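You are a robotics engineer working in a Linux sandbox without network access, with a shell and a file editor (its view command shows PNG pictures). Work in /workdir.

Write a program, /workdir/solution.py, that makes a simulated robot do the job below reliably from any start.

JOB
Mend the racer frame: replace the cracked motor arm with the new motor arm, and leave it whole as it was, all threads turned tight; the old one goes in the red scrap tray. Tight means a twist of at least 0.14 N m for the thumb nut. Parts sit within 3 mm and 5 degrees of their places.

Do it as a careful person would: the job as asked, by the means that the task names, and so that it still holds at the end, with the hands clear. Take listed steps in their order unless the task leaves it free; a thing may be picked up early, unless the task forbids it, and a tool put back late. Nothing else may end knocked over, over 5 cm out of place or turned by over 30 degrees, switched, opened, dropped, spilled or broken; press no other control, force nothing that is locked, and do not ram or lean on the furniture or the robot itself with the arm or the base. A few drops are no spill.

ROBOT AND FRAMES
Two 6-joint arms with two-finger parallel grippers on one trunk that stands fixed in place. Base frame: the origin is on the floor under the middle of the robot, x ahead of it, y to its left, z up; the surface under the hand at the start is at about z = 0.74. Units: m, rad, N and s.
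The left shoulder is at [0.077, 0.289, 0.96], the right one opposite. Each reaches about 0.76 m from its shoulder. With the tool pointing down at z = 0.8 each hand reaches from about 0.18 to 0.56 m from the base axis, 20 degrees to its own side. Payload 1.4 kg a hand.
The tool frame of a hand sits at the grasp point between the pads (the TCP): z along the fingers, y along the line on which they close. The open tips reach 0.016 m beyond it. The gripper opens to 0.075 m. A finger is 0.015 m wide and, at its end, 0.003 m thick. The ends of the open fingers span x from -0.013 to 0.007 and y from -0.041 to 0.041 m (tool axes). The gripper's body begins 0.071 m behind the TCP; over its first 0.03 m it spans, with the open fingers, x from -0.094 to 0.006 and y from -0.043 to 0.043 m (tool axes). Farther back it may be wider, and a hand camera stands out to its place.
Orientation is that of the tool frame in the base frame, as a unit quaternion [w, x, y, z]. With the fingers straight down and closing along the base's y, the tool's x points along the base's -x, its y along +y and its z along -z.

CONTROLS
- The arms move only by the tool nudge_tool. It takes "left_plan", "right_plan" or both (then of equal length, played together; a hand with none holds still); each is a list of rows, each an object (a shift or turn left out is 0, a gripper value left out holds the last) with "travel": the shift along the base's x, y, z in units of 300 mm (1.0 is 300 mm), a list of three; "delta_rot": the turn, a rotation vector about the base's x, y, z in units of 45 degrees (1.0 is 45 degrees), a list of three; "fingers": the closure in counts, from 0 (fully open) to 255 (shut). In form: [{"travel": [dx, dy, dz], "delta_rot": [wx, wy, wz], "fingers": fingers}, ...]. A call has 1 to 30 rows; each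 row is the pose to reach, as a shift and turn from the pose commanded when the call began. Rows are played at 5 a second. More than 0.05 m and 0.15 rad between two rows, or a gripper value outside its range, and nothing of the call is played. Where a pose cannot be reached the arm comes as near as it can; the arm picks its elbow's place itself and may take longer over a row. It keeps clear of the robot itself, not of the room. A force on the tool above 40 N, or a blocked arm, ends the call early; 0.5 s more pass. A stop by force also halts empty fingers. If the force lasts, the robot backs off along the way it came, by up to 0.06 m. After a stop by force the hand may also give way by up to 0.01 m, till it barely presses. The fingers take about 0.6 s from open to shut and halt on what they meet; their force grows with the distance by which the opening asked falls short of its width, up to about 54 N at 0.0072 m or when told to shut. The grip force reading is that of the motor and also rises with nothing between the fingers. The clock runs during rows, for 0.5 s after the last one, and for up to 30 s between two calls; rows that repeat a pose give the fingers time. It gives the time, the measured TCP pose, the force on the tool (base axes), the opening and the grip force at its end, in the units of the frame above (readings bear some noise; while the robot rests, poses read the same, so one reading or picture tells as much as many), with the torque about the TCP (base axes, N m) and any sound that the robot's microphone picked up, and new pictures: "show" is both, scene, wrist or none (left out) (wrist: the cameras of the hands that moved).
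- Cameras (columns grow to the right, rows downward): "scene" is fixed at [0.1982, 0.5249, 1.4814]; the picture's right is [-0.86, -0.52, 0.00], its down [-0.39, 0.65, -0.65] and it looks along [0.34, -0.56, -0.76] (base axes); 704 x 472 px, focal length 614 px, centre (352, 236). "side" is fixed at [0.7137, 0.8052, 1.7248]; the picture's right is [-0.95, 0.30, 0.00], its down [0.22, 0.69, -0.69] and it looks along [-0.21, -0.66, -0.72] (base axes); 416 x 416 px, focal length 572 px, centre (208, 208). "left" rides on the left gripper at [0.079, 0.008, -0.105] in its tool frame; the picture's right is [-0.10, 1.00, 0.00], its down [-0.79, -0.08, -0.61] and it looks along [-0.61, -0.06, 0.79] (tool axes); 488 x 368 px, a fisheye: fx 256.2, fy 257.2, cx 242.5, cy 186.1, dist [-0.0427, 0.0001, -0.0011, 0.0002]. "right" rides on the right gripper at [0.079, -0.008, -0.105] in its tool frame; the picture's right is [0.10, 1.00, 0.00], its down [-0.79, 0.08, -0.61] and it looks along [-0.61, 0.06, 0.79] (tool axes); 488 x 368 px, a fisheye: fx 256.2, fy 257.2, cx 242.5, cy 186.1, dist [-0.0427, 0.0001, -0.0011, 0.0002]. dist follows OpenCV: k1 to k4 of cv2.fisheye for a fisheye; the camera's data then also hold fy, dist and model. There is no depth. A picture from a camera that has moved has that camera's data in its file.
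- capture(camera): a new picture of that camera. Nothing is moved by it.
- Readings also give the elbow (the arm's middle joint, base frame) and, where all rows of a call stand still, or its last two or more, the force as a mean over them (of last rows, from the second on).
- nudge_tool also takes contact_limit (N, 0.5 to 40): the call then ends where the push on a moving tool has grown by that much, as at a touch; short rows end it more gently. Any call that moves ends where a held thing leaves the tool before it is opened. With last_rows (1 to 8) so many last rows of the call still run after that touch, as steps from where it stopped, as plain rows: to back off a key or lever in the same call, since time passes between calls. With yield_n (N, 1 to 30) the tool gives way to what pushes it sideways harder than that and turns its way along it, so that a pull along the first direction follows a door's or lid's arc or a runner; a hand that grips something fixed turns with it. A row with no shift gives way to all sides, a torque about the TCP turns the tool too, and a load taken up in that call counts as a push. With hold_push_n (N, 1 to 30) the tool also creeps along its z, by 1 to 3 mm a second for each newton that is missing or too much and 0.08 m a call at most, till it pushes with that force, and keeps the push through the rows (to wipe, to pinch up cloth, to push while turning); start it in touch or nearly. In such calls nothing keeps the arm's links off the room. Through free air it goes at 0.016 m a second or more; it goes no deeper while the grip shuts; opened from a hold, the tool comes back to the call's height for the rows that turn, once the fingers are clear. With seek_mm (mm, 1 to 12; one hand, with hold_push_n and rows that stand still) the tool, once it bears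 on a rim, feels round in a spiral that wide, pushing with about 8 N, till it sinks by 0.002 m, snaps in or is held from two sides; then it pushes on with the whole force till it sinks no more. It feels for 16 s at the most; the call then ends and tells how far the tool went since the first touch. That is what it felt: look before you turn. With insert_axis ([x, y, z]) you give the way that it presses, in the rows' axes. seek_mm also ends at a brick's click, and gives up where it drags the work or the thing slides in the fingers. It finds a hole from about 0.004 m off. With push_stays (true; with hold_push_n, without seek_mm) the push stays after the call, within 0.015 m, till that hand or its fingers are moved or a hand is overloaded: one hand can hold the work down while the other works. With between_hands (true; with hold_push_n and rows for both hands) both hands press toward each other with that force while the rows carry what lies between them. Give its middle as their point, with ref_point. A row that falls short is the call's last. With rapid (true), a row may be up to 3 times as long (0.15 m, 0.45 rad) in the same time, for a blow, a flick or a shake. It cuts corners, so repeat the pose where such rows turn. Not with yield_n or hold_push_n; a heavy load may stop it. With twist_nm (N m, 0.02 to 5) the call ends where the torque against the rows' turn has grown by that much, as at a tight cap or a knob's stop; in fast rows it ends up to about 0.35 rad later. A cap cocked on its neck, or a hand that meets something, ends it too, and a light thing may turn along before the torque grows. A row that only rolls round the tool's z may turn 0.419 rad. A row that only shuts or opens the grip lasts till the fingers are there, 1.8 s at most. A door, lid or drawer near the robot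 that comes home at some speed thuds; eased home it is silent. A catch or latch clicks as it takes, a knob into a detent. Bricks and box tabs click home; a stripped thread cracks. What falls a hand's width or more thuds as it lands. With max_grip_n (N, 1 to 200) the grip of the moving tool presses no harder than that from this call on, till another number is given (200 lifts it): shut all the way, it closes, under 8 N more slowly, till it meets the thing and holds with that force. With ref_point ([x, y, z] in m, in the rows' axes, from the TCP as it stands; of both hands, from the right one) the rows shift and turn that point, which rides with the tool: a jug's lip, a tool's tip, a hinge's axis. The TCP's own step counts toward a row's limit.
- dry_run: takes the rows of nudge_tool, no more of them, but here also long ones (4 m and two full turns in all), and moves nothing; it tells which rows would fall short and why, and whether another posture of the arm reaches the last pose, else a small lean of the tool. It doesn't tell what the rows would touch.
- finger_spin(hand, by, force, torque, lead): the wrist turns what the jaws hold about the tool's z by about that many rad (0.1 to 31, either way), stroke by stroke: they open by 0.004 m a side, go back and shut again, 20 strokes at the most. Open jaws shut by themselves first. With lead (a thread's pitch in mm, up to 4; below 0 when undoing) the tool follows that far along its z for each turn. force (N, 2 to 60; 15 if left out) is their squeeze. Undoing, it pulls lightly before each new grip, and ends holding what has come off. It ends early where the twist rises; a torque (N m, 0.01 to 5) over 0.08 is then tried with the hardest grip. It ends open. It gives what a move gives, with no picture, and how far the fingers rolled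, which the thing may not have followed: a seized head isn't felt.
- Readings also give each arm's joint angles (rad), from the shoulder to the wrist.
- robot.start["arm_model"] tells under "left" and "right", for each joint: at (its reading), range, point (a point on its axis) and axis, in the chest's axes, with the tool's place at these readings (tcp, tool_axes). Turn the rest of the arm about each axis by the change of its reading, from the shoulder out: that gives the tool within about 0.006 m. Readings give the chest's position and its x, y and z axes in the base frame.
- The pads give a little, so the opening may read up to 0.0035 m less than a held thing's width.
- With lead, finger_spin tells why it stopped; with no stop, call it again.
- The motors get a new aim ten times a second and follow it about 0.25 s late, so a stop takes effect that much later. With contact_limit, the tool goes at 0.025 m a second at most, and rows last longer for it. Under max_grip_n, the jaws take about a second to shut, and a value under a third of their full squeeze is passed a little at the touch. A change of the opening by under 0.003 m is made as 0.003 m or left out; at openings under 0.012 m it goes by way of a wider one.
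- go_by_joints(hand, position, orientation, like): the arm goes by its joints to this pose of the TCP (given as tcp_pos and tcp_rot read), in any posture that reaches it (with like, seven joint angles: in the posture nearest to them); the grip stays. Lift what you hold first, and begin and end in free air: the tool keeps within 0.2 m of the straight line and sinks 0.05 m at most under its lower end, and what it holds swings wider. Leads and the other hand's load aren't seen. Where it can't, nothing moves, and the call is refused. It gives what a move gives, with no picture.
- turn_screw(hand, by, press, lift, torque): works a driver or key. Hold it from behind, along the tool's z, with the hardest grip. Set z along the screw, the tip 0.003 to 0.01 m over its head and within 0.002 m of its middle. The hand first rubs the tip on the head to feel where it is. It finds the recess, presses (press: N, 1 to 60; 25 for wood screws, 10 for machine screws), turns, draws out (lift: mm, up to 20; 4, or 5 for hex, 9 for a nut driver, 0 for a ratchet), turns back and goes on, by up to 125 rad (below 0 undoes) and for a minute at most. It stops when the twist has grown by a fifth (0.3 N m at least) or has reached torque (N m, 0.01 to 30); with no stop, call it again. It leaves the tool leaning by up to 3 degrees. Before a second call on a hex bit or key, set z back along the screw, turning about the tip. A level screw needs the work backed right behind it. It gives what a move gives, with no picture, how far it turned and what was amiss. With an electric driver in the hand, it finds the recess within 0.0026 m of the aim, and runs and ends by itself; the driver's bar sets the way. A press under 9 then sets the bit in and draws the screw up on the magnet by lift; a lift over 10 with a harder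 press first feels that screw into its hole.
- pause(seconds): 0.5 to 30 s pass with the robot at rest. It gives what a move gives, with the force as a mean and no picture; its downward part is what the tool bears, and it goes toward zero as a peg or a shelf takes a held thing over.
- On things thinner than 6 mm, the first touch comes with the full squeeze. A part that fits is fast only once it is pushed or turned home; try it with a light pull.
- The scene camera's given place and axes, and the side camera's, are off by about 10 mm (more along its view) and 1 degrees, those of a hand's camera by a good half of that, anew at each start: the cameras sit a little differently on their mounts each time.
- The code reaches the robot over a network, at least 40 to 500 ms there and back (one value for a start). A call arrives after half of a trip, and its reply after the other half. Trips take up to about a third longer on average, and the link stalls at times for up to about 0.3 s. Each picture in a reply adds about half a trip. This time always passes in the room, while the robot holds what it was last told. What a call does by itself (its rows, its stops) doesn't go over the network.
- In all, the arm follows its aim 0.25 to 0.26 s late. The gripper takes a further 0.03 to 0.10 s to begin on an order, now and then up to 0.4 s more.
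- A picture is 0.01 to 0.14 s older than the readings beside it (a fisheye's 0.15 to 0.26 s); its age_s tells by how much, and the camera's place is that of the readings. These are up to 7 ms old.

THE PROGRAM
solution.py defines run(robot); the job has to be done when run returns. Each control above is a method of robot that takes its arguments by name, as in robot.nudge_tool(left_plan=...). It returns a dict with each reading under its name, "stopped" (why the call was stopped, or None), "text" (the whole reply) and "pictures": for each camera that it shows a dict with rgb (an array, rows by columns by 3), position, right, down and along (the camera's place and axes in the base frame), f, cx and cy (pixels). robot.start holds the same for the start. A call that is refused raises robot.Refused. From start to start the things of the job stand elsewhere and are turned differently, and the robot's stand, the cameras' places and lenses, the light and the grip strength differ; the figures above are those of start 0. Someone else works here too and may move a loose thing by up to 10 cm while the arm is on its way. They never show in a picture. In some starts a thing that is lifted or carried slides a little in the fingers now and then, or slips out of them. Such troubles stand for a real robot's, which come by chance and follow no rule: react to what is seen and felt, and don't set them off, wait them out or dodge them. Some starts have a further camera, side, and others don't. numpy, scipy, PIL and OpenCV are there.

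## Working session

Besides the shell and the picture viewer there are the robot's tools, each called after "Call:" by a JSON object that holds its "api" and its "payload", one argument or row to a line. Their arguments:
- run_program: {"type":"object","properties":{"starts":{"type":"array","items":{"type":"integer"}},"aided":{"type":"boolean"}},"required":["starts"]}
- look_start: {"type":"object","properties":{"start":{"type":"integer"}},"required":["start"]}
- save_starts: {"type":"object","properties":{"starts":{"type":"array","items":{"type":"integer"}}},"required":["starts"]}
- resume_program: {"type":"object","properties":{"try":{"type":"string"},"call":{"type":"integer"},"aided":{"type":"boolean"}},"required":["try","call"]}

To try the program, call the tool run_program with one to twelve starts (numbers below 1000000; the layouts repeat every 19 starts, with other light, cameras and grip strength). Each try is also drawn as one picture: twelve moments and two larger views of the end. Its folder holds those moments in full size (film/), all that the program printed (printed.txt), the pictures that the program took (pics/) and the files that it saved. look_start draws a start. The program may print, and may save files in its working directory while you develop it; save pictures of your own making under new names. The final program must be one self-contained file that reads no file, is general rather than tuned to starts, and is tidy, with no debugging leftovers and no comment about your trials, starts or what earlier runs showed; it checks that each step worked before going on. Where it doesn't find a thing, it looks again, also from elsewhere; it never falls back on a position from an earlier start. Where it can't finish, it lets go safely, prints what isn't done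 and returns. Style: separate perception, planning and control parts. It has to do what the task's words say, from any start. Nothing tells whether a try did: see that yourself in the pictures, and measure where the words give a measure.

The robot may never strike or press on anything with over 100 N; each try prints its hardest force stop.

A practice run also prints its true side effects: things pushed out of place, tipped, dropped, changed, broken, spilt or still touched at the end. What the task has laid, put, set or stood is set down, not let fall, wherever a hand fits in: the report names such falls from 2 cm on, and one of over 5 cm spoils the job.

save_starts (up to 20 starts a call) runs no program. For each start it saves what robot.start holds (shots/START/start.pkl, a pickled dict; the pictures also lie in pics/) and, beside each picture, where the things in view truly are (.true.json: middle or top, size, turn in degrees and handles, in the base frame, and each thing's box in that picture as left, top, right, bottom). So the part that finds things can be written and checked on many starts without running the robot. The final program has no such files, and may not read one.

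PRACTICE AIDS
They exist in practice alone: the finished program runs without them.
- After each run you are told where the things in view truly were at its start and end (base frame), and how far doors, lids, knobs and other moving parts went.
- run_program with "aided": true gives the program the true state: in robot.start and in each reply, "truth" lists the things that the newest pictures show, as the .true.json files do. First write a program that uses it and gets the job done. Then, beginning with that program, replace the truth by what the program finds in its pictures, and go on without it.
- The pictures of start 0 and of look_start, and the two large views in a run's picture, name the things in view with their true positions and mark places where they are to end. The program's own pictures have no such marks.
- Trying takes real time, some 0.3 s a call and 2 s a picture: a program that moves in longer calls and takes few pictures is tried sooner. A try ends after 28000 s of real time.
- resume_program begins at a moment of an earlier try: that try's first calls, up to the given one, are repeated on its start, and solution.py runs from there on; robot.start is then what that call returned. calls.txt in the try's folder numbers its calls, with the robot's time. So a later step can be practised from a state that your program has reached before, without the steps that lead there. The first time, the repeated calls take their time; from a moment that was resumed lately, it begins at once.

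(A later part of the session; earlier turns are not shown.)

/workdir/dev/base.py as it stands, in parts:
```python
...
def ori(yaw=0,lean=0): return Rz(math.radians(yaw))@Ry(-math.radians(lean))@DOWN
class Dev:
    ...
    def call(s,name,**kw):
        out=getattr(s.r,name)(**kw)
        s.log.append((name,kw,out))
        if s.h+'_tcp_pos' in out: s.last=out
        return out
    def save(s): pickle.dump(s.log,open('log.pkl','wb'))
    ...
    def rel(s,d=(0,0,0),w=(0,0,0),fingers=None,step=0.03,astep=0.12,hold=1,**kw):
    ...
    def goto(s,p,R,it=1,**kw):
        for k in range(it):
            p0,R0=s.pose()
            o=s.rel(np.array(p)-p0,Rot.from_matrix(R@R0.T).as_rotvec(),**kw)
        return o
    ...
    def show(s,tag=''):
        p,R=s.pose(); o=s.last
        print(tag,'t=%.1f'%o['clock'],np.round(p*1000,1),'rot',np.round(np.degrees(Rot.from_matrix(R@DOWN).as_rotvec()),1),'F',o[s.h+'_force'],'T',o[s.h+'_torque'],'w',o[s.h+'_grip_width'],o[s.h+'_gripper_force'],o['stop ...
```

View /workdir/v/m.png

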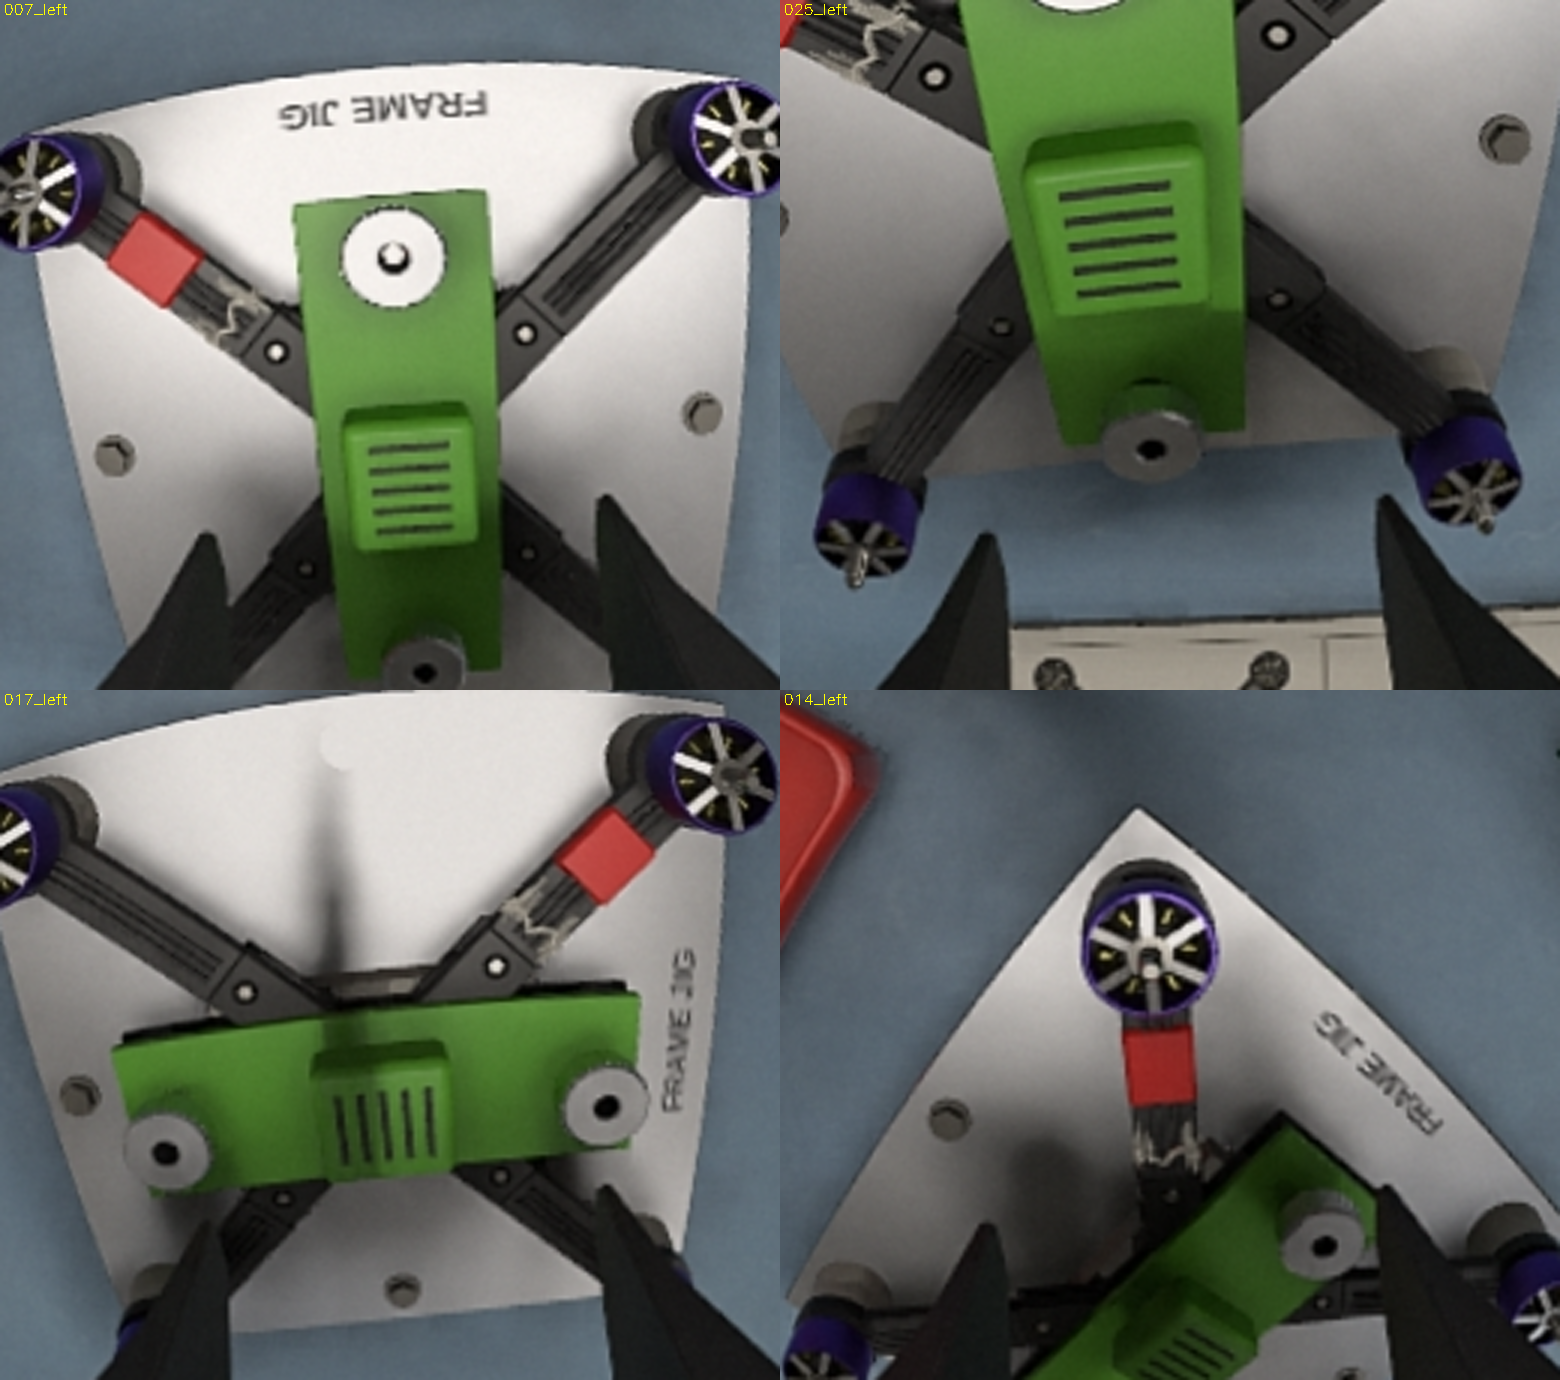

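```bash
cd /workdir; cat > dev/geo.py <<'EOF'
import math

import cv2
import numpy as np
from scipy.spatial import ConvexHull
from scipy.spatial.transform import Rotation

MM = 1e-3
DEG = math.pi / 180


def turn(vector):
    """Rotation matrix of a rotation vector."""
    return Rotation.from_rotvec(vector).as_matrix()


def turn_of(matrix):
    """Rotation vector of a rotation matrix."""
    return Rotation.from_matrix(matrix).as_rotvec()


def pose(position=(0, 0, 0), rotation=None):
    out = np.eye(4)
    out[:3, 3] = position
    if rotation is not None:
        out[:3, :3] = rotation
    return out


def flat_pose(x, y, z, yaw=0.0):
    return pose((x, y, z), turn((0, 0, yaw)))


def inverse(frame):
    return pose(-frame[:3, :3].T @ frame[:3, 3], frame[:3, :3].T)


def carry(frame, points):
    """Points given in a frame, expressed in that frame's parent."""
    return np.asarray(points, float) @ frame[:3, :3].T + frame[:3, 3]


def yaw_of(frame):
    return math.atan2(frame[1, 0], frame[0, 0])


def wrap(angle):
    return (angle + math.pi) % (2 * math.pi) - math.pi


def unit(vectors):
    return vectors / (np.linalg.norm(vectors, axis=-1, keepdims=True) + 1e-12)


def nudged(frame, twist, pivot):
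    """A frame shifted by twist[:3] and turned by twist[3:] about a pivot, all in its parent's axes."""
    rotation = turn(twist[3:])
    return pose(pivot + twist[:3] - rotation @ pivot, rotation) @ frame


def twist_between(old, new, pivot):
    """The twist for which nudged(old, twist, pivot) equals new."""
    change = new @ inverse(old)
    return np.r_[carry(change, pivot) - pivot, turn_of(change[:3, :3])]
EOF
cat > dev/cam.py <<'EOF'
class View:
    """One picture with its lens and the camera pose that the robot reports for it."""

    def __init__(self, picture):
        self.rgb = np.asarray(picture["rgb"], np.float32)
        self.focal = np.array([picture["f"], picture.get("fy", picture["f"])], float)
        self.fisheye = picture.get("model") == "fisheye"
        self.centre = np.array([picture["cx"], picture["cy"]], float) - (0.0 if self.fisheye else 0.5)
        self.dist = np.asarray(picture["dist"], float) if self.fisheye else np.zeros(4)
        axes = np.column_stack([picture["right"], picture["down"], picture["along"]])
        self.reported = pose(picture["position"], Rotation.from_matrix(axes).as_matrix())

    def _bent(self, angle):
        square = angle * angle
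        k = self.dist
        return angle * (1 + square * (k[0] + square * (k[1] + square * (k[2] + square * k[3]))))

    def project(self, points):
        """Pixels of points given in the camera's frame."""
        off_axis = np.hypot(points[..., 0], points[..., 1]) + 1e-12
        if self.fisheye:
            radius = self._bent(np.arctan2(off_axis, points[..., 2]))
        else:
            radius = off_axis / np.maximum(points[..., 2], 1e-6)
        return points[..., :2] * (radius / off_axis)[..., None] * self.focal + self.centre

    def rays(self, pixels):
        """Unit directions of pixels in the camera's frame."""
        plane = (np.asarray(pixels, float) - self.centre) / self.focal
        radius = np.linalg.norm(plane, axis=-1) + 1e-12
        angle = radius.copy() if self.fisheye else np.arctan(radius)
        for _ in range(6 if self.fisheye else 0):
            angle = np.minimum(angle + radius - self._bent(angle), 1.6)
        return np.concatenate([plane * (np.sin(angle) / radius)[..., None], np.cos(angle)[..., None]], -1)

    def shows(self, pixels, margin=4):
        height, width = self.rgb.shape[:2]
        inside = (pixels >= margin).all(-1) & (pixels[..., 0] < width - margin) & (pixels[..., 1] < height - margin)
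        if self.fisheye:
            inside &= np.linalg.norm((pixels - self.centre) / self.focal, axis=-1) < 0.96
        return inside

    def on_plane(self, camera, pixels, height):
        """Where the rays of pixels meet a level plane, for a camera pose in the base frame."""
        rays = self.rays(pixels) @ camera[:3, :3].T
        reach = (height - camera[2, 3]) / np.minimum(rays[..., 2], -0.05)
        return camera[:3, 3] + rays * reach[..., None]
EOF
cat > dev/t1.py <<'EOF'
exec(open('/workdir/dev/geo.py').read()); exec(open('/workdir/dev/cam.py').read())
import pickle
from scipy.optimize import least_squares
log=pickle.load(open('/workdir/runs/002_start1/log.pkl','rb'))
pics=[o for n,k,o in log[1:] if 'left' in o.get('pictures',{})]
# hand picked points (zoomed montage coordinates)
def uv(x,y,col,row): return [(x-780*col+0.5)/3-0.5+110,(y-690*row+0.5)/3-0.5]
obs={2:{'pa':uv(294,205,0,0),'pb':uv(486,189,0,0),'pc':uv(501,668,0,0),'pd':uv(349,679,0,0),'n1':uv(393,257,0,0),'n2':uv(424,674,0,0),'b1':uv(115,455,0,0),'b2':uv(705,413,0,0),'p1':uv(276,352,0,0),'p2':uv(526,333,0,0),'p3':uv(528,554,0,0),'p4':uv(306,569,0,0),'m1':uv(22,193,0,0),'m2':uv(748,138,0,0),'s0':uv(409,447,0,0),'s4':uv(414,530,0,0)},
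9:{'pc':uv(1245,430,1,0),'pd':uv(1064,445,1,0),'n2':uv(1151,450,1,0),'b2':uv(1508,140,1,0),'p1':uv(934,76,1,0),'p2':uv(1277,35,1,0),'p3':uv(1279,298,1,0),'p4':uv(1002,327,1,0),'m3':uv(1473,490,1,0),'m4':uv(862,545,1,0),'s0':uv(1115,191,1,0),'s4':uv(1129,289,1,0)},
6:{'pa':uv(640,993,0,1),'pb':uv(630,1148,0,1),'pd':uv(112,1048,0,1),'n1':uv(606,1106,0,1),'n2':uv(165,1153,0,1),'b2':uv(402,1292,0,1),'b3':uv(78,1097,0,1),'p1':uv(496,966,0,1),'p4':uv(245,991,0,1),'p2':uv(500,1176,0,1),'p3':uv(283,1197,0,1),'m1':uv(722,775,0,1),'s0':uv(429,1121,0,1),'s4':uv(341,1129,0,1)},
5:{'pa':uv(1284,1127,1,1),'n1':uv(1324,1246,1,1),'b1':uv(950,1121,1,1),'m1':uv(1149,952,1,1),'j1':uv(1137,806,1,1),'p1':uv(1173,1196,1,1),'p2':uv(1323,1303,1,1)}}
names=['plz','nz','br','bz','pr','pz','mr','mz','s','sz','j','b3']
x0=np.array([33,49,80,8,45,28,112,50,10,49,95,85.])
def pts(x):
    g=dict(zip(names,x)); g['plz']=33; q=math.sqrt(.5)
    d={'pa':(-65,-22,33),'pb':(-65,22,33),'pc':(65,22,33),'pd':(65,-22,33),'n1':(-52,0,g['nz']),'n2':(52,0,g['nz']),'b1':(0,-g['br'],g['bz']),'b2':(0,g['br'],g['bz']),'b3':(g['b3'],0,g['bz']),'s0':(-g['s'],0,g['sz']),'s4':(g['s'],0,g['sz']),'j1':(-g['j'],-g['j'],4)}
    for i,(a,b) in enumerate([(-1,-1),(-1,1),(1,1),(1,-1)]):
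        d[f'p{i+1}']=(a*q*g['pr'],b*q*g['pr'],g['pz']); d[f'm{i+1}']=(a*q*g['mr'],b*q*g['mr'],g['mz'])
    return {k:np.array(v)*MM for k,v in d.items()}
J=flat_pose(0.48,0.15,0.74)
V={k:View(pics[k]['pictures']['left']) for k in obs}
def res(x):
    P=pts(x[:12]); r=[(x[:12]-x0)*0.01]
    for i,k in enumerate(obs):
        tcp=np.array(pics[k]['left_tcp_pos'])
        C=nudged(V[k].reported,x[12+6*i:18+6*i],tcp)
        for n,u in obs[k].items(): r.append(V[k].project(carry(inverse(C)@J,P[n]))-u)
    return np.concatenate(r)
s=least_squares(res,np.r_[x0,np.zeros(24)],loss='soft_l1')
print(dict(zip(names,np.round(s.x[:12],1)))); print(np.round(s.x[12:].reshape(-1,6)/[MM,MM,MM,DEG,DEG,DEG],1)); print(np.round(s.fun[12:],1))
EOF
python3 dev/t1.py
```

```text
{'plz': np.float64(33.0), 'nz': np.float64(49.8), 'br': np.float64(86.3), 'bz': np.float64(7.6), 'pr': np.float64(42.1), 'pz': np.float64(29.4), 'mr': np.float64(112.2), 'mz': np.float64(46.2), 's': np.float64(10.1), 'sz': np.float64(49.4), 'j': np.float64(100.1), 'b3': np.float64(89.0)}
[[ -8.5   1.6   3.6   1.2   1.1   1.1]
 [-11.3   1.4  -4.3   0.7   1.8   1.2]
 [  1.5  -5.3   0.5  -0.2   3.    1.1]
 [ -4.5  -2.1   3.1   0.5   3.7   1.1]]
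[-1.4 -0.3  0.7 -0.   0.2  0.1 -0.  -0.1  0.   0.6  0.2  0.1 -0.6  0.2
 -0.   0.1 -0.1 -0.1 -0.   0.1  0.  -0.3  0.2 -0.2  1.1 -0.1 -0.  -0.3
 -0.4  0.3  0.  -0.1  0.3 -0.7  0.1 -0.1  0.2  0.2 -0.4 -0.   0.1  0.1
  0.5  0.  -0.1  0.2 -0.3 -0.1  0.   0.3  0.1  0.1 -0.2 -0.2 -0.2  0.1
 -0.3  0.3 -0.3 -0.1 -0.4  0.2 -0.   0.2  0.2 -0.4  0.4  0.1 -0.  -0.2
 -0.2 -0.3  0.1 -0.   0.2 -0.1  0.1  0.3  0.2 -0.   0.1 -0.2  0.   0.1
  1.2  0.2 -0.1 -0.3  0.2 -0.  -0.  -0.  -0.2  0.  -0.4  0.1 -0.2  0. ]
```

```bash
cd /workdir; cat > dev/e2.py <<'EOF'
def run(robot):
    D=Dev(robot)
    T={t['name']:t for t in robot.start['truth']}
    c=np.array(T['racer body']['centre'])
    D.h='right'
    D.goto([0.33,-0.33,0.85],ori(-80,0),hold=3)
    for f in (0,64,128,180,220,250):
        o=D.rel(fingers=f,hold=2,show='wrist')
    D.h='left'
    D.goto([0.30,0.40,0.85],ori(90,0),hold=3)
    for f in (0,64,128,180,220,250):
        o=D.rel(fingers=f,hold=2,show='wrist')
    D.goto([c[0]-0.05,c[1],0.83],ori(0,10),fingers=0,hold=3,show='wrist'); D.show('at')
    for k in range(3):
        D.call('pause',seconds=2); D.show('pause')
    for ax in range(3):
        for s in [2,2,2,2,-2,-2,-2,-2,-2,-2,-2,-2,2,2,2,2]:
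            d=np.zeros(3); d[ax]=s*0.001
            D.rel(d,show='wrist'); D.show('%d %d'%(ax,s))
    for ax in range(3):
        for s in [2,2,2,-2,-2,-2,-2,-2,-2,2,2,2]:
            d=np.zeros(3); d[ax]=math.radians(s)
            D.rel(w=d,show='wrist'); D.show('r%d %d'%(ax,s))
    D.save()
EOF
cat dev/base.py dev/e2.py > solution.py
```

```text
(no output)
```

Call:
{"api": "run_program", "payload": {
  "starts": [3],
  "aided": true
}}

```text
start 3: the program ran to its end; ended at 173 s after 102 calls; force stops 0; side effects: none; picture: runs/003_start3/film.png
truly, at the start (base frame, m): motor arm middle [0.529, 0.101, 0.78], turned -45.0 degrees; motor arm middle [0.529, 0.199, 0.78], turned 45.0 degrees; motor arm middle [0.431, 0.199, 0.78], turned 135.0 degrees; motor arm middle [0.515, 0.344, 0.757], turned -107.0 degrees; clamp plate middle [0.48, 0.15, 0.779], turned -90.0 degrees; thumb nut middle [0.428, 0.15, 0.781], turned -90.0 degrees; thumb nut middle [0.532, 0.15, 0.781], turned -90.0 degrees; cracked motor arm middle [0.431, 0.101, 0.78], turned -135.0 degrees; red scrap tray top [0.47, -0.1, 0.744], turned -90.0 degrees; receiver box middle [0.265, 0.17, 0.755], turned -96.0 degrees; racer body middle [0.48, 0.15, 0.763], turned -90.0 degrees; scrap tray middle [0.47, -0.1, 0.754], turned -90.0 degrees
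truly, at the end (base frame, m): motor arm middle [0.529, 0.101, 0.78], turned -45.0 degrees; motor arm middle [0.529, 0.199, 0.78], turned 45.0 degrees; motor arm middle [0.431, 0.199, 0.78], turned 135.0 degrees; motor arm middle [0.515, 0.344, 0.757], turned -107.0 degrees; clamp plate middle [0.48, 0.15, 0.779], turned -90.0 degrees; thumb nut middle [0.428, 0.15, 0.781], turned -90.0 degrees; thumb nut middle [0.532, 0.15, 0.781], turned -90.0 degrees; cracked motor arm middle [0.431, 0.101, 0.78], turned -135.0 degrees; red scrap tray top [0.47, -0.1, 0.744], turned -90.0 degrees; racer body middle [0.48, 0.15, 0.763], turned -90.0 degrees; receiver box middle [0.265, 0.17, 0.755], turned -96.0 degrees; scrap tray middle [0.47, -0.1, 0.754], turned -90.0 degrees; leaflet middle [0.773, 0.231, 0.873], turned -78.0 degrees
.3 -4.5  0.6] F [-1.9, 0.0, -0.2] T [0.01, -0.02, 0.01] w 0.0749 0.1 None
r1 -2 t=141.8 [428.6 149.7 823. ] rot [ 0.3 -4.6  0.6] F [1.3, -1.1, 0.0] T [-0.01, 0.04, 0.03] w 0.0749 0.1 None
r1 -2 t=143.4 [427.4 150.1 821.7] rot [ 0.1 -6.3  0.3] F [1.7, -0.7, -0.6] T [0.01, 0.02, 0.02] w 0.0749 0.1 None
r1 -2 t=144.9 [427.8 150.6 822.3] rot [-0.2 -8.   0.5] F [2.1, -0.2, 0.3] T [-0.02, 0.04, -0.01] w 0.0749 0.1 None
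r1 -2 t=146.4 [427.3 151.1 822.1] rot [-0.1 -9.8  0.3] F [2.0, -0.5, -0.2] T [-0.03, 0.0, -0.04] w 0.0749 0.0 None
r1 -2 t=147.9 [427.9 150.9 821.9] rot [  0.  -12.3   0.3] F [-0.3, -0.5, 0.1] T [-0.01, -0.02, 0.0] w 0.0749 0.1 None
r1 -2 t=149.4 [428.8 150.9 821.8] rot [ -0.2 -14.    0.5] F [1.8, -0.1, -0.5] T [0.03, 0.03, -0.02] w 0.0749 0.0 None
r1 2 t=150.9 [429.5 151.1 826.2] rot [  0.  -13.6   0.5] F [-0.7, 0.8, -0.6] T [0.0, -0.02, 0.03] w 0.0749 0.1 None
r1 2 t=152.4 [431.5 149.8 829.4] rot [ -0.1 -12.6   0.6] F [-1.7, 0.2, -0.6] T [0.0, -0.05, -0.01] w 0.0749 0.1 None
r1 2 t=154.1 [430.2 148.9 829.3] rot [ -0.1 -10.4   0.5] F [-1.5, 0.5, -1.2] T [0.04, -0.02, 0.01] w 0.0749 0.0 None
r2 2 t=155.6 [429.8 148.1 828.3] rot [  0.  -10.    2.1] F [-2.2, 0.7, -0.1] T [-0.02, -0.02, -0.06] w 0.0749 0.1 None
r2 2 t=157.1 [430.  147.1 828.6] rot [ -0.1 -10.    3.9] F [-2.1, 0.7, 0.5] T [0.0, -0.02, -0.03] w 0.0749 0.1 None
r2 2 t=158.7 [430.6 146.2 828.4] rot [ -0.3 -10.    5.9] F [-0.5, 0.4, 1.1] T [0.0, 0.01, -0.02] w 0.0749 0.1 None
r2 -2 t=160.2 [430.5 147.1 828.6] rot [ -0.2 -10.    4.8] F [-0.9, 0.4, -0.1] T [0.01, 0.01, 0.02] w 0.0749 0.1 None
r2 -2 t=161.7 [430.4 148.2 828.5] rot [  0.  -10.    2.8] F [-0.6, -0.6, 0.1] T [0.02, 0.0, 0.02] w 0.0749 0.0 None
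r2 -2 t=163.2 [430.  149.2 828.6] rot [  0.1 -10.    1. ] F [-0.8, 0.5, 0.5] T [0.0, -0.01, 0.0] w 0.0749 0.1 None
r2 -2 t=164.8 [429.6 149.7 828.5] rot [-0.1 -9.9 -1.1] F [-1.5, -0.3, -0.5] T [-0.01, -0.02, 0.06] w 0.0749 0.1 None
r2 -2 t=166.4 [429.5 149.3 828.8] rot [-0.2 -9.8 -3.1] F [-1.5, -0.5, 0.5] T [0.01, 0.0, 0.05] w 0.0749 0.1 None
r2 -2 t=168.0 [429.5 150.4 828.7] rot [-0.5 -9.7 -4.9] F [-1.0, -0.5, 0.2] T [0.02, 0.01, 0.02] w 0.0749 0.1 None
r2 2 t=169.6 [429.3 149.5 828.6] rot [-0.3 -9.8 -3.6] F [-1.9, 1.2, -0.5] T [-0.03, 0.03, -0.03] w 0.0749 0.0 None
r2 2 t=171.1 [429.4 148.7 828.5] rot [-0.6 -9.6 -2. ] F [0.3, 0.4, -0.8] T [0.0, -0.02, -0.06] w 0.0749 0.0 None
r2 2 t=172.8 [429.  147.8 828.6] rot [-0.5 -9.8  0.1] F [0.4, -1.1, 0.0] T [-0.02, 0.02, 0.0] w 0.0749 0.0 None
```

```bash
cd /workdir; cut -c1-110 runs/*_start3/printed.txt | head -42
```

```text
at t=34.8 [430.7 148.7 828.5] rot [ -0.9 -10.2   1.3] F [-1.8, 0.3, -0.1] T [0.0, -0.05, -0.01] w 0.0749 0.0 N
pause t=37.9 [430.9 148.5 828.6] rot [ -0.9 -10.2   1.3] F [-1.7, 1.3, 0.4] T [-0.03, -0.03, 0.0] w 0.0749 0.0
pause t=40.8 [431.  148.4 828.6] rot [ -0.9 -10.2   1.3] F [-1.6, 1.3, 0.8] T [-0.02, -0.03, 0.03] w 0.0749 0.
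pause t=43.8 [431.2 148.3 828.7] rot [ -0.9 -10.2   1.3] F [-1.3, 0.0, 0.0] T [-0.02, -0.04, 0.01] w 0.0749 0.
0 2 t=45.1 [432.4 148.6 828.4] rot [ -0.9 -10.1   1.1] F [-2.0, 0.8, 0.8] T [-0.02, -0.01, 0.0] w 0.0749 0.1 N
0 2 t=46.6 [434.8 149.  828.9] rot [ -0.9 -10.2   1.3] F [0.1, 0.4, 0.1] T [0.0, 0.05, -0.01] w 0.0749 0.1 Non
0 2 t=48.1 [436.  147.5 828.5] rot [ -0.8 -10.1   1.1] F [-2.5, 0.9, 0.1] T [-0.03, 0.0, 0.0] w 0.0749 0.1 Non
0 2 t=49.6 [437.9 147.7 829.3] rot [ -0.8 -10.2   1. ] F [-1.1, 0.6, 0.4] T [-0.01, -0.03, 0.0] w 0.0749 0.0 N
0 -2 t=51.1 [438.  147.9 829.4] rot [ -0.8 -10.2   1. ] F [-0.6, -0.8, -0.2] T [-0.04, 0.0, 0.01] w 0.0749 0.0
0 -2 t=52.7 [437.7 147.4 829.3] rot [ -0.8 -10.2   1. ] F [0.0, 0.7, 0.1] T [0.01, 0.0, 0.02] w 0.0749 0.0 Non
0 -2 t=54.2 [434.  148.2 826.8] rot [-0.7 -9.6  0.9] F [0.9, -0.1, 0.9] T [0.0, 0.03, 0.03] w 0.0749 0.1 None
0 -2 t=55.8 [430.6 149.4 824.6] rot [-0.5 -9.1  0.8] F [0.9, -0.5, -0.6] T [0.01, 0.03, -0.02] w 0.0749 0.1 No
0 -2 t=57.4 [427.1 150.3 822.6] rot [-0.2 -8.6  0.8] F [1.4, -0.2, 0.0] T [0.02, -0.01, 0.02] w 0.0749 0.0 Non
0 -2 t=59.0 [424.5 151.3 821.2] rot [ 0.  -8.3  0.8] F [2.1, -1.1, 0.2] T [0.0, 0.04, 0.02] w 0.0749 0.1 None
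0 -2 t=60.6 [422.2 151.9 822.6] rot [ 0.  -8.3  0.8] F [2.4, -0.8, -0.1] T [0.01, 0.03, -0.01] w 0.0749 0.0 No
0 -2 t=62.2 [419.8 151.4 821.5] rot [ 0.  -8.1  0.6] F [1.8, -0.7, 0.1] T [-0.01, -0.01, 0.01] w 0.0749 0.1 No
0 2 t=63.7 [419.9 151.6 821.5] rot [ 0.  -8.1  0.6] F [1.1, -0.8, -0.7] T [0.03, 0.03, 0.02] w 0.0749 0.0 None
0 2 t=65.3 [420.2 151.7 821.5] rot [ 0.  -8.1  0.6] F [-1.5, 0.2, -0.2] T [-0.04, 0.0, -0.02] w 0.0749 0.2 Non
0 2 t=66.8 [424.  150.5 824. ] rot [-0.2 -8.8  0.7] F [-0.4, 0.3, -0.4] T [0.0, 0.05, -0.04] w 0.0749 0.0 None
0 2 t=68.4 [427.2 149.9 826.1] rot [-0.5 -9.3  0.8] F [-1.9, 1.3, -0.2] T [0.01, -0.01, -0.01] w 0.0749 0.0 No
1 2 t=70.1 [427.5 150.6 826. ] rot [-0.5 -9.3  0.8] F [-0.7, 0.9, -0.7] T [-0.01, -0.03, 0.0] w 0.0749 0.1 Non
1 2 t=71.6 [427.9 151.6 826.3] rot [-0.5 -9.3  0.8] F [-0.3, -0.4, -0.7] T [-0.04, 0.02, 0.0] w 0.0749 0.1 Non
1 2 t=73.1 [428.6 153.2 826.2] rot [-0.5 -9.3  0.8] F [0.5, -0.3, 0.1] T [0.0, 0.01, 0.01] w 0.0749 0.1 None
1 2 t=74.7 [429.2 155.2 826.1] rot [-0.3 -9.3  0.8] F [0.4, -0.9, -0.3] T [0.01, 0.02, 0.05] w 0.0749 0.1 None
1 -2 t=76.2 [429.1 154.9 826.1] rot [-0.3 -9.3  0.8] F [0.9, -0.6, 0.5] T [-0.01, 0.01, 0.02] w 0.0749 0.0 Non
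1 -2 t=77.8 [428.7 153.6 826.3] rot [-0.3 -9.3  0.6] F [-1.0, 0.3, 0.0] T [-0.02, 0.01, -0.03] w 0.0749 0.1 No
1 -2 t=79.4 [428.7 152.8 826.5] rot [-0.3 -9.3  0.6] F [-0.4, 0.1, -0.6] T [-0.01, -0.02, 0.0] w 0.0749 0.0 No
1 -2 t=80.9 [429.7 151.4 827.4] rot [-0.5 -9.5  0.6] F [-1.7, 0.4, 0.4] T [0.04, -0.02, -0.04] w 0.0749 0.1 No
1 -2 t=82.4 [429.2 149.1 827.2] rot [-0.6 -9.6  0.5] F [-1.8, 1.2, -0.4] T [0.0, 0.03, -0.02] w 0.0749 0.0 Non
1 -2 t=83.9 [429.4 147.9 827.7] rot [-0.7 -9.8  0.6] F [-1.8, 0.5, -1.0] T [-0.04, -0.02, -0.02] w 0.0749 0.0 
1 -2 t=85.4 [430.2 144.9 828.7] rot [-0.7 -9.9  0.6] F [-1.4, 1.9, 1.1] T [0.0, -0.02, -0.01] w 0.0749 0.0 Non
1 -2 t=86.9 [431.1 142.8 829.3] rot [ -0.8 -10.    0.6] F [-2.0, 1.0, -0.4] T [-0.03, -0.02, -0.02] w 0.0749 0
1 2 t=88.5 [431.3 143.1 829.4] rot [ -0.8 -10.    0.6] F [-2.0, 0.6, -0.8] T [-0.01, -0.03, 0.02] w 0.0749 0.1
1 2 t=90.0 [432.  144.6 829.2] rot [ -0.8 -10.    0.8] F [-0.7, 0.2, -0.4] T [-0.04, -0.01, 0.0] w 0.0749 0.1 
1 2 t=91.6 [432.1 144.7 829.2] rot [ -0.8 -10.    0.8] F [-0.5, 0.1, 0.2] T [-0.01, -0.04, 0.01] w 0.0749 0.0 
1 2 t=93.2 [432.2 145.2 829.1] rot [ -0.8 -10.    0.7] F [0.1, -0.8, -0.1] T [-0.01, -0.01, 0.03] w 0.0749 0.0
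2 2 t=94.7 [432.1 145.3 829.2] rot [ -0.8 -10.    0.8] F [1.0, -0.2, -0.2] T [0.01, -0.04, 0.03] w 0.0749 0.1 
2 2 t=96.2 [431.5 145.8 829.4] rot [-0.7 -9.9  0.7] F [-1.1, 0.3, -0.1] T [-0.04, -0.02, 0.01] w 0.0749 0.0 No
2 2 t=97.7 [430.3 146.6 829.6] rot [-0.7 -9.6  0.7] F [0.6, -1.1, -0.5] T [-0.02, -0.04, 0.03] w 0.0749 0.1 No
2 2 t=99.3 [429.2 146.8 829.6] rot [-0.6 -9.3  0.8] F [0.3, 0.4, -0.5] T [-0.03, 0.0, 0.0] w 0.0749 0.1 None
2 -2 t=100.8 [429.2 146.9 829.5] rot [-0.6 -9.3  0.8] F [0.4, -1.0, -0.7] T [-0.03, 0.0, 0.01] w 0.0749 0.1 No
2 -2 t=102.3 [429.3 147.  829.4] rot [-0.6 -9.3  0.8] F [-0.1, -0.5, -0.1] T [-0.02, 0.02, -0.01] w 0.0749 0.1
```

```bash
cd /workdir; cat > dev/kin.py <<'EOF'
MOVING_JOINTS = [0, 1, 3, 4, 5, 6]


class Chain:
    """Forward and inverse kinematics of one arm, as its motors read it."""

    def __init__(self, model, chest):
        self.zero = np.array(model["at"])[MOVING_JOINTS]
        self.limits = np.array(model["range"])[MOVING_JOINTS]
        self.points = carry(chest, np.array(model["point"])[MOVING_JOINTS])
        self.axes = unit(np.array(model["axis"])[MOVING_JOINTS] @ chest[:3, :3].T)
        tool_axes = Rotation.from_matrix(np.array(model["tool_axes"]).T).as_matrix()
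        self.tool = chest @ pose(model["tcp"], tool_axes)

    def forward(self, joints):
        """The tool's pose, and its twist about the TCP for a unit turn of each joint."""
        rotations = turn(self.axes * (joints - self.zero)[:, None])
        frame, axes, points = np.eye(4), np.empty((6, 3)), np.empty((6, 3))
        for i, rotation in enumerate(rotations):
            axes[i], points[i] = frame[:3, :3] @ self.axes[i], carry(frame, self.points[i])
            frame = frame @ pose(self.points[i] - rotation @ self.points[i], rotation)
        tool = frame @ self.tool
        return tool, np.hstack([np.cross(axes, tool[:3, 3] - points), axes]).T

    def tool_at(self, joints):
        return self.forward(joints)[0]

    def solve(self, goal, seed):
        """Joint angles for a tool pose, near a seed, and whether they reach it."""
        joints = np.array(seed, float)
        weights = np.array([1, 1, 1, 0.2, 0.2, 0.2])
        for _ in range(60):
            tool, jacobian = self.forward(joints)
            error = twist_between(tool, goal, tool[:3, 3]) * weights
            if np.linalg.norm(error) < 2e-6:
                return joints, True
            jacobian = jacobian * weights[:, None]
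            step = np.linalg.solve(jacobian.T @ jacobian + 1e-5 * np.eye(6), jacobian.T @ error)
            joints = np.clip(joints + step / max(1.0, np.abs(step).max() / 0.3), *self.limits.T)
        return joints, bool(np.linalg.norm(error) < 2e-4)
EOF
cat > dev/load.py <<'EOF'
import pickle,glob,sys
for _f in ('geo','cam','kin'): exec(open(f'/workdir/dev/{_f}.py').read())
np.set_printoptions(linewidth=200,suppress=True,precision=2)
def rpose(o,h='left'):
    q=o[h+'_tcp_rot']; return pose(o[h+'_tcp_pos'],Rotation.from_quat([q[1],q[2],q[3],q[0]]).as_matrix())
def rq(o,h='left'): return np.array(o[h+'_joint angles'])[MOVING_JOINTS]
def chain(st,h='left'): return Chain(st['arm_model'][h],pose(st['chest position'],Rotation.from_matrix(np.array(st['chest axes']).T).as_matrix()))
U=np.array([MM,MM,MM,DEG,DEG,DEG])
def rlog(n): return pickle.load(open(glob.glob(f'/workdir/runs/{n:03d}_*/log.pkl')[0],'rb'))
EOF
cat > dev/t2.py <<'EOF'
exec(open('/workdir/dev/load.py').read())
log=rlog(3); st=log[0][2]; ch=chain(st)
cmd=rpose(st); qc=rq(st)
for i,(n,k,o) in enumerate(log[1:]):
    if 'left_plan' in k:
        r=k['left_plan'][-1]
        cmd=pose(cmd[:3,3]+np.array(r['travel'])*.3,turn(np.array(r['delta_rot'])*math.pi/4)@cmd[:3,:3])
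    else: continue
    qc,ok=ch.solve(cmd,rq(o)); q,ok=ch.solve(rpose(o),rq(o))
    if i>13: print(i,np.round((qc-q)*1000,1),np.round((q-rq(o))*1000,1) if i%10==0 else '')
EOF
python3 dev/t2.py
```

```text
14 [  1.8  14.  -16.4  18.    6.3  -9.3] 
18 [  1.5  13.  -15.3  16.1   7.2  -7.7] 
19 [  2.6  14.7 -16.   16.9   6.5  -8.5] 
20 [ -2.   12.5 -14.1  14.4   4.7 -11.1] [-0.4  1.5  0.1  1.   1.4  2.4]
21 [ -2.1  15.9 -16.4  15.2   4.2  -9. ] 
22 [ 0.1  9.3 -4.9 10.4  4.6 -6.8] 
23 [ 0.5  2.9  5.4  6.6  4.6 -6.5] 
24 [ 1.4 -3.1  4.5  3.5  6.6 -4. ] 
25 [ 2.8 -9.9  6.2 -2.1  7.  -0.9] 
26 [  3.2 -14.8   5.4  -5.2   6.2  -0.6] 
27 [  4.4 -19.9   7.5  -9.2   4.9   0.4] 
28 [  5.5 -15.9   6.8 -12.5   5.    1.6] 
29 [  4.  -18.8   6.6 -11.2   5.9   4. ] 
30 [  2.8 -12.5  -3.8  -7.1   5.7   2.8] [ 0.2  1.3 -1.   0.1  2.1 -0.1]
31 [  1.5  -6.8 -13.1  -3.6   5.5   1.5] 
32 [  0.2   0.9 -14.6   2.6   4.5  -1.4] 
33 [  0.4   7.4 -16.    6.4   5.1  -3.1] 
34 [ -2.3   4.6 -11.8   4.8   4.7  -5.7] 
35 [-4.2  2.5 -7.   2.   4.4 -7.6] 
36 [-4.5 -0.4 -2.6  0.5  4.4 -7.9] 
37 [-4.8 -3.1  1.5 -1.7  2.4 -8. ] 
38 [-1.  -0.7 -2.6  0.2  3.  -4.3] 
39 [-0.   1.7 -5.6  1.   3.5  0.7] 
40 [ 2.7  3.6 -7.9  1.6  3.9  3.3] [ 1.5  0.1 -2.9  1.9  0.4  1.6]
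41 [ 5.1  6.4 -8.5  4.   4.7  5.8] 
42 [  4.2   9.6 -14.8   9.8   5.8   6.9] 
43 [  6.8  13.1 -18.5  12.7   7.2   7.4] 
44 [  4.9  12.5 -13.    9.7   6.1   5.7] 
45 [  5.9  12.6 -10.7   9.9   7.4   6.6] 
46 [ 2.3  9.8 -5.6  7.4  6.8  3.1] 
47 [ 2.1  6.7 -1.2  6.   6.5 -1.1] 
48 [-2.1  3.8  3.5  3.9  5.8 -5.3] 
49 [-5.5  1.3  7.3  2.5  5.5 -6.7] 
50 [-5.3 -1.2  3.2  9.   5.4 -8.4] [ 1.   1.3 -0.6  2.  -0.4  0.8]
51 [-5.3 -3.7 -0.5 12.6  4.4 -6.4] 
52 [-3.9 -4.6 -6.7 16.2  6.1 -5.2] 
53 [-4.1 -9.3 -7.7 15.3  6.3 -7.6] 
54 [-3.9 -6.3 -4.5  9.1  6.3 -7.4] 
55 [-3.6 -3.6 -0.8  2.7  6.4 -7.1] 
56 [-3.4 -0.2  1.8 -3.3  6.4 -7. ] 
57 [-3.3  3.6  3.9 -7.2  5.7 -6.7] 
58 [-3.6  7.   3.  -8.   4.9 -6.9] 
59 [-3.3 10.3  4.1 -8.5  3.5 -6.4] 
60 [ -3.6  10.9   6.1 -11.2   3.4  -6.7] [ 1.3  2.1 -2.3  0.9  1.6  1.2]
61 [ -3.1  14.5   5.8 -10.    3.9  -6.1] 
62 [-2.9 11.7  1.9 -3.2  3.9 -6. ] 
63 [-2.7  8.5 -1.6  3.5  3.9 -5.7] 
64 [-2.4  5.6 -5.1  9.8  3.8 -7.4] 
65 [-2.3  1.7 -6.9 11.9  5.5 -5.5] 
66 [  3.6  12.1 -13.5  11.7   3.9   1.9] 
67 [  7.4  15.9 -16.9  17.7  13.6   6.7] 
68 [  4.3  12.9 -10.4   8.    8.1   9. ] 
69 [ -3.8   1.4   5.7  -5.1 -10.1   0.2] 
70 [ -6.4 -10.5   1.9  -7.7 -12.7  -4.2] [ 0.5  1.9 -1.8  3.3  0.7  2.1]
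71 [ -3.3 -20.   10.4 -15.8 -10.   -6.4] 
72 [ -5.7 -13.    1.3  -4.6 -10.2  -3.2] 
73 [ -4.5 -15.6   5.  -11.1  -9.2  -4.8] 
74 [ -5.5 -12.9  -1.5  -4.3  -9.7 -10.5] 
75 [  2.6  -6.8 -10.6   4.3   3.5  -0.8] 
76 [  4.3   2.1 -13.6   9.    9.8   5.4] 
77 [  4.2  11.4 -11.4  10.5  10.2   8.6] 
78 [  0.6  19.4 -18.6  15.6   0.7   2. ] 
79 [ -1.4  18.5 -13.8   9.6  -7.2  -1.6] 
80 [ -5.8  11.5  -5.9   6.6 -14.9  -3.9] [ 0.5  1.8 -2.4  0.6  2.4  1.5]
81 [ -2.4 -17.   10.9 -12.4  -3.2  -1.5] 
82 [ -0.8 -17.4   5.6  -9.8   2.5   3.7] 
83 [  3.8 -19.1  11.  -15.8  10.3   5.5] 
84 [  4.4 -21.2  14.  -21.7  10.5   7.5] 
85 [  2.3 -16.9   6.3 -10.5   5.    5.8] 
86 [  5.6 -22.   14.5 -16.6  11.    6. ] 
87 [ 0.8  2.5 -7.   3.9 -3.6  4.1] 
88 [ -2.3  15.  -13.9  16.3  -9.3   0.2] 
89 [ -5.   15.5 -15.   13.7  -8.1  -0.9] 
90 [-6.1  7.7 -6.6  6.  -4.1  4.3] [ 0.6  0.2  1.1 -1.7  0.3 -1.5]
91 [-6.5  7.6 -5.2  6.6  0.5  6.4] 
92 [-5.6  6.6 -4.6 10.   6.8  7.7] 
93 [-4.3  7.4 -4.9  7.   1.3 -7.6] 
94 [-4.6  6.7 -3.9  4.1 -4.8 -6.2] 
95 [ -4.2   8.2  -5.9   2.8  -9.6 -10.3] 
96 [-2.9  8.8 -7.4  2.6 -7.3 -5.9] 
97 [-3.8  7.3 -3.7 -1.6 -7.7 -7.7] 
98 [-0.7  9.2 -7.2  0.7 -6.4 -7.5] 
99 [-3.3  8.3 -6.2  0.8 -5.1  0.6] 
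100 [-2.6  6.8 -4.4  1.   2.7  7.6] [-0.5  1.8 -0.2  1.8  0.   0.5]
101 [-4.8  9.  -7.5  4.   2.3  4.2] 
```

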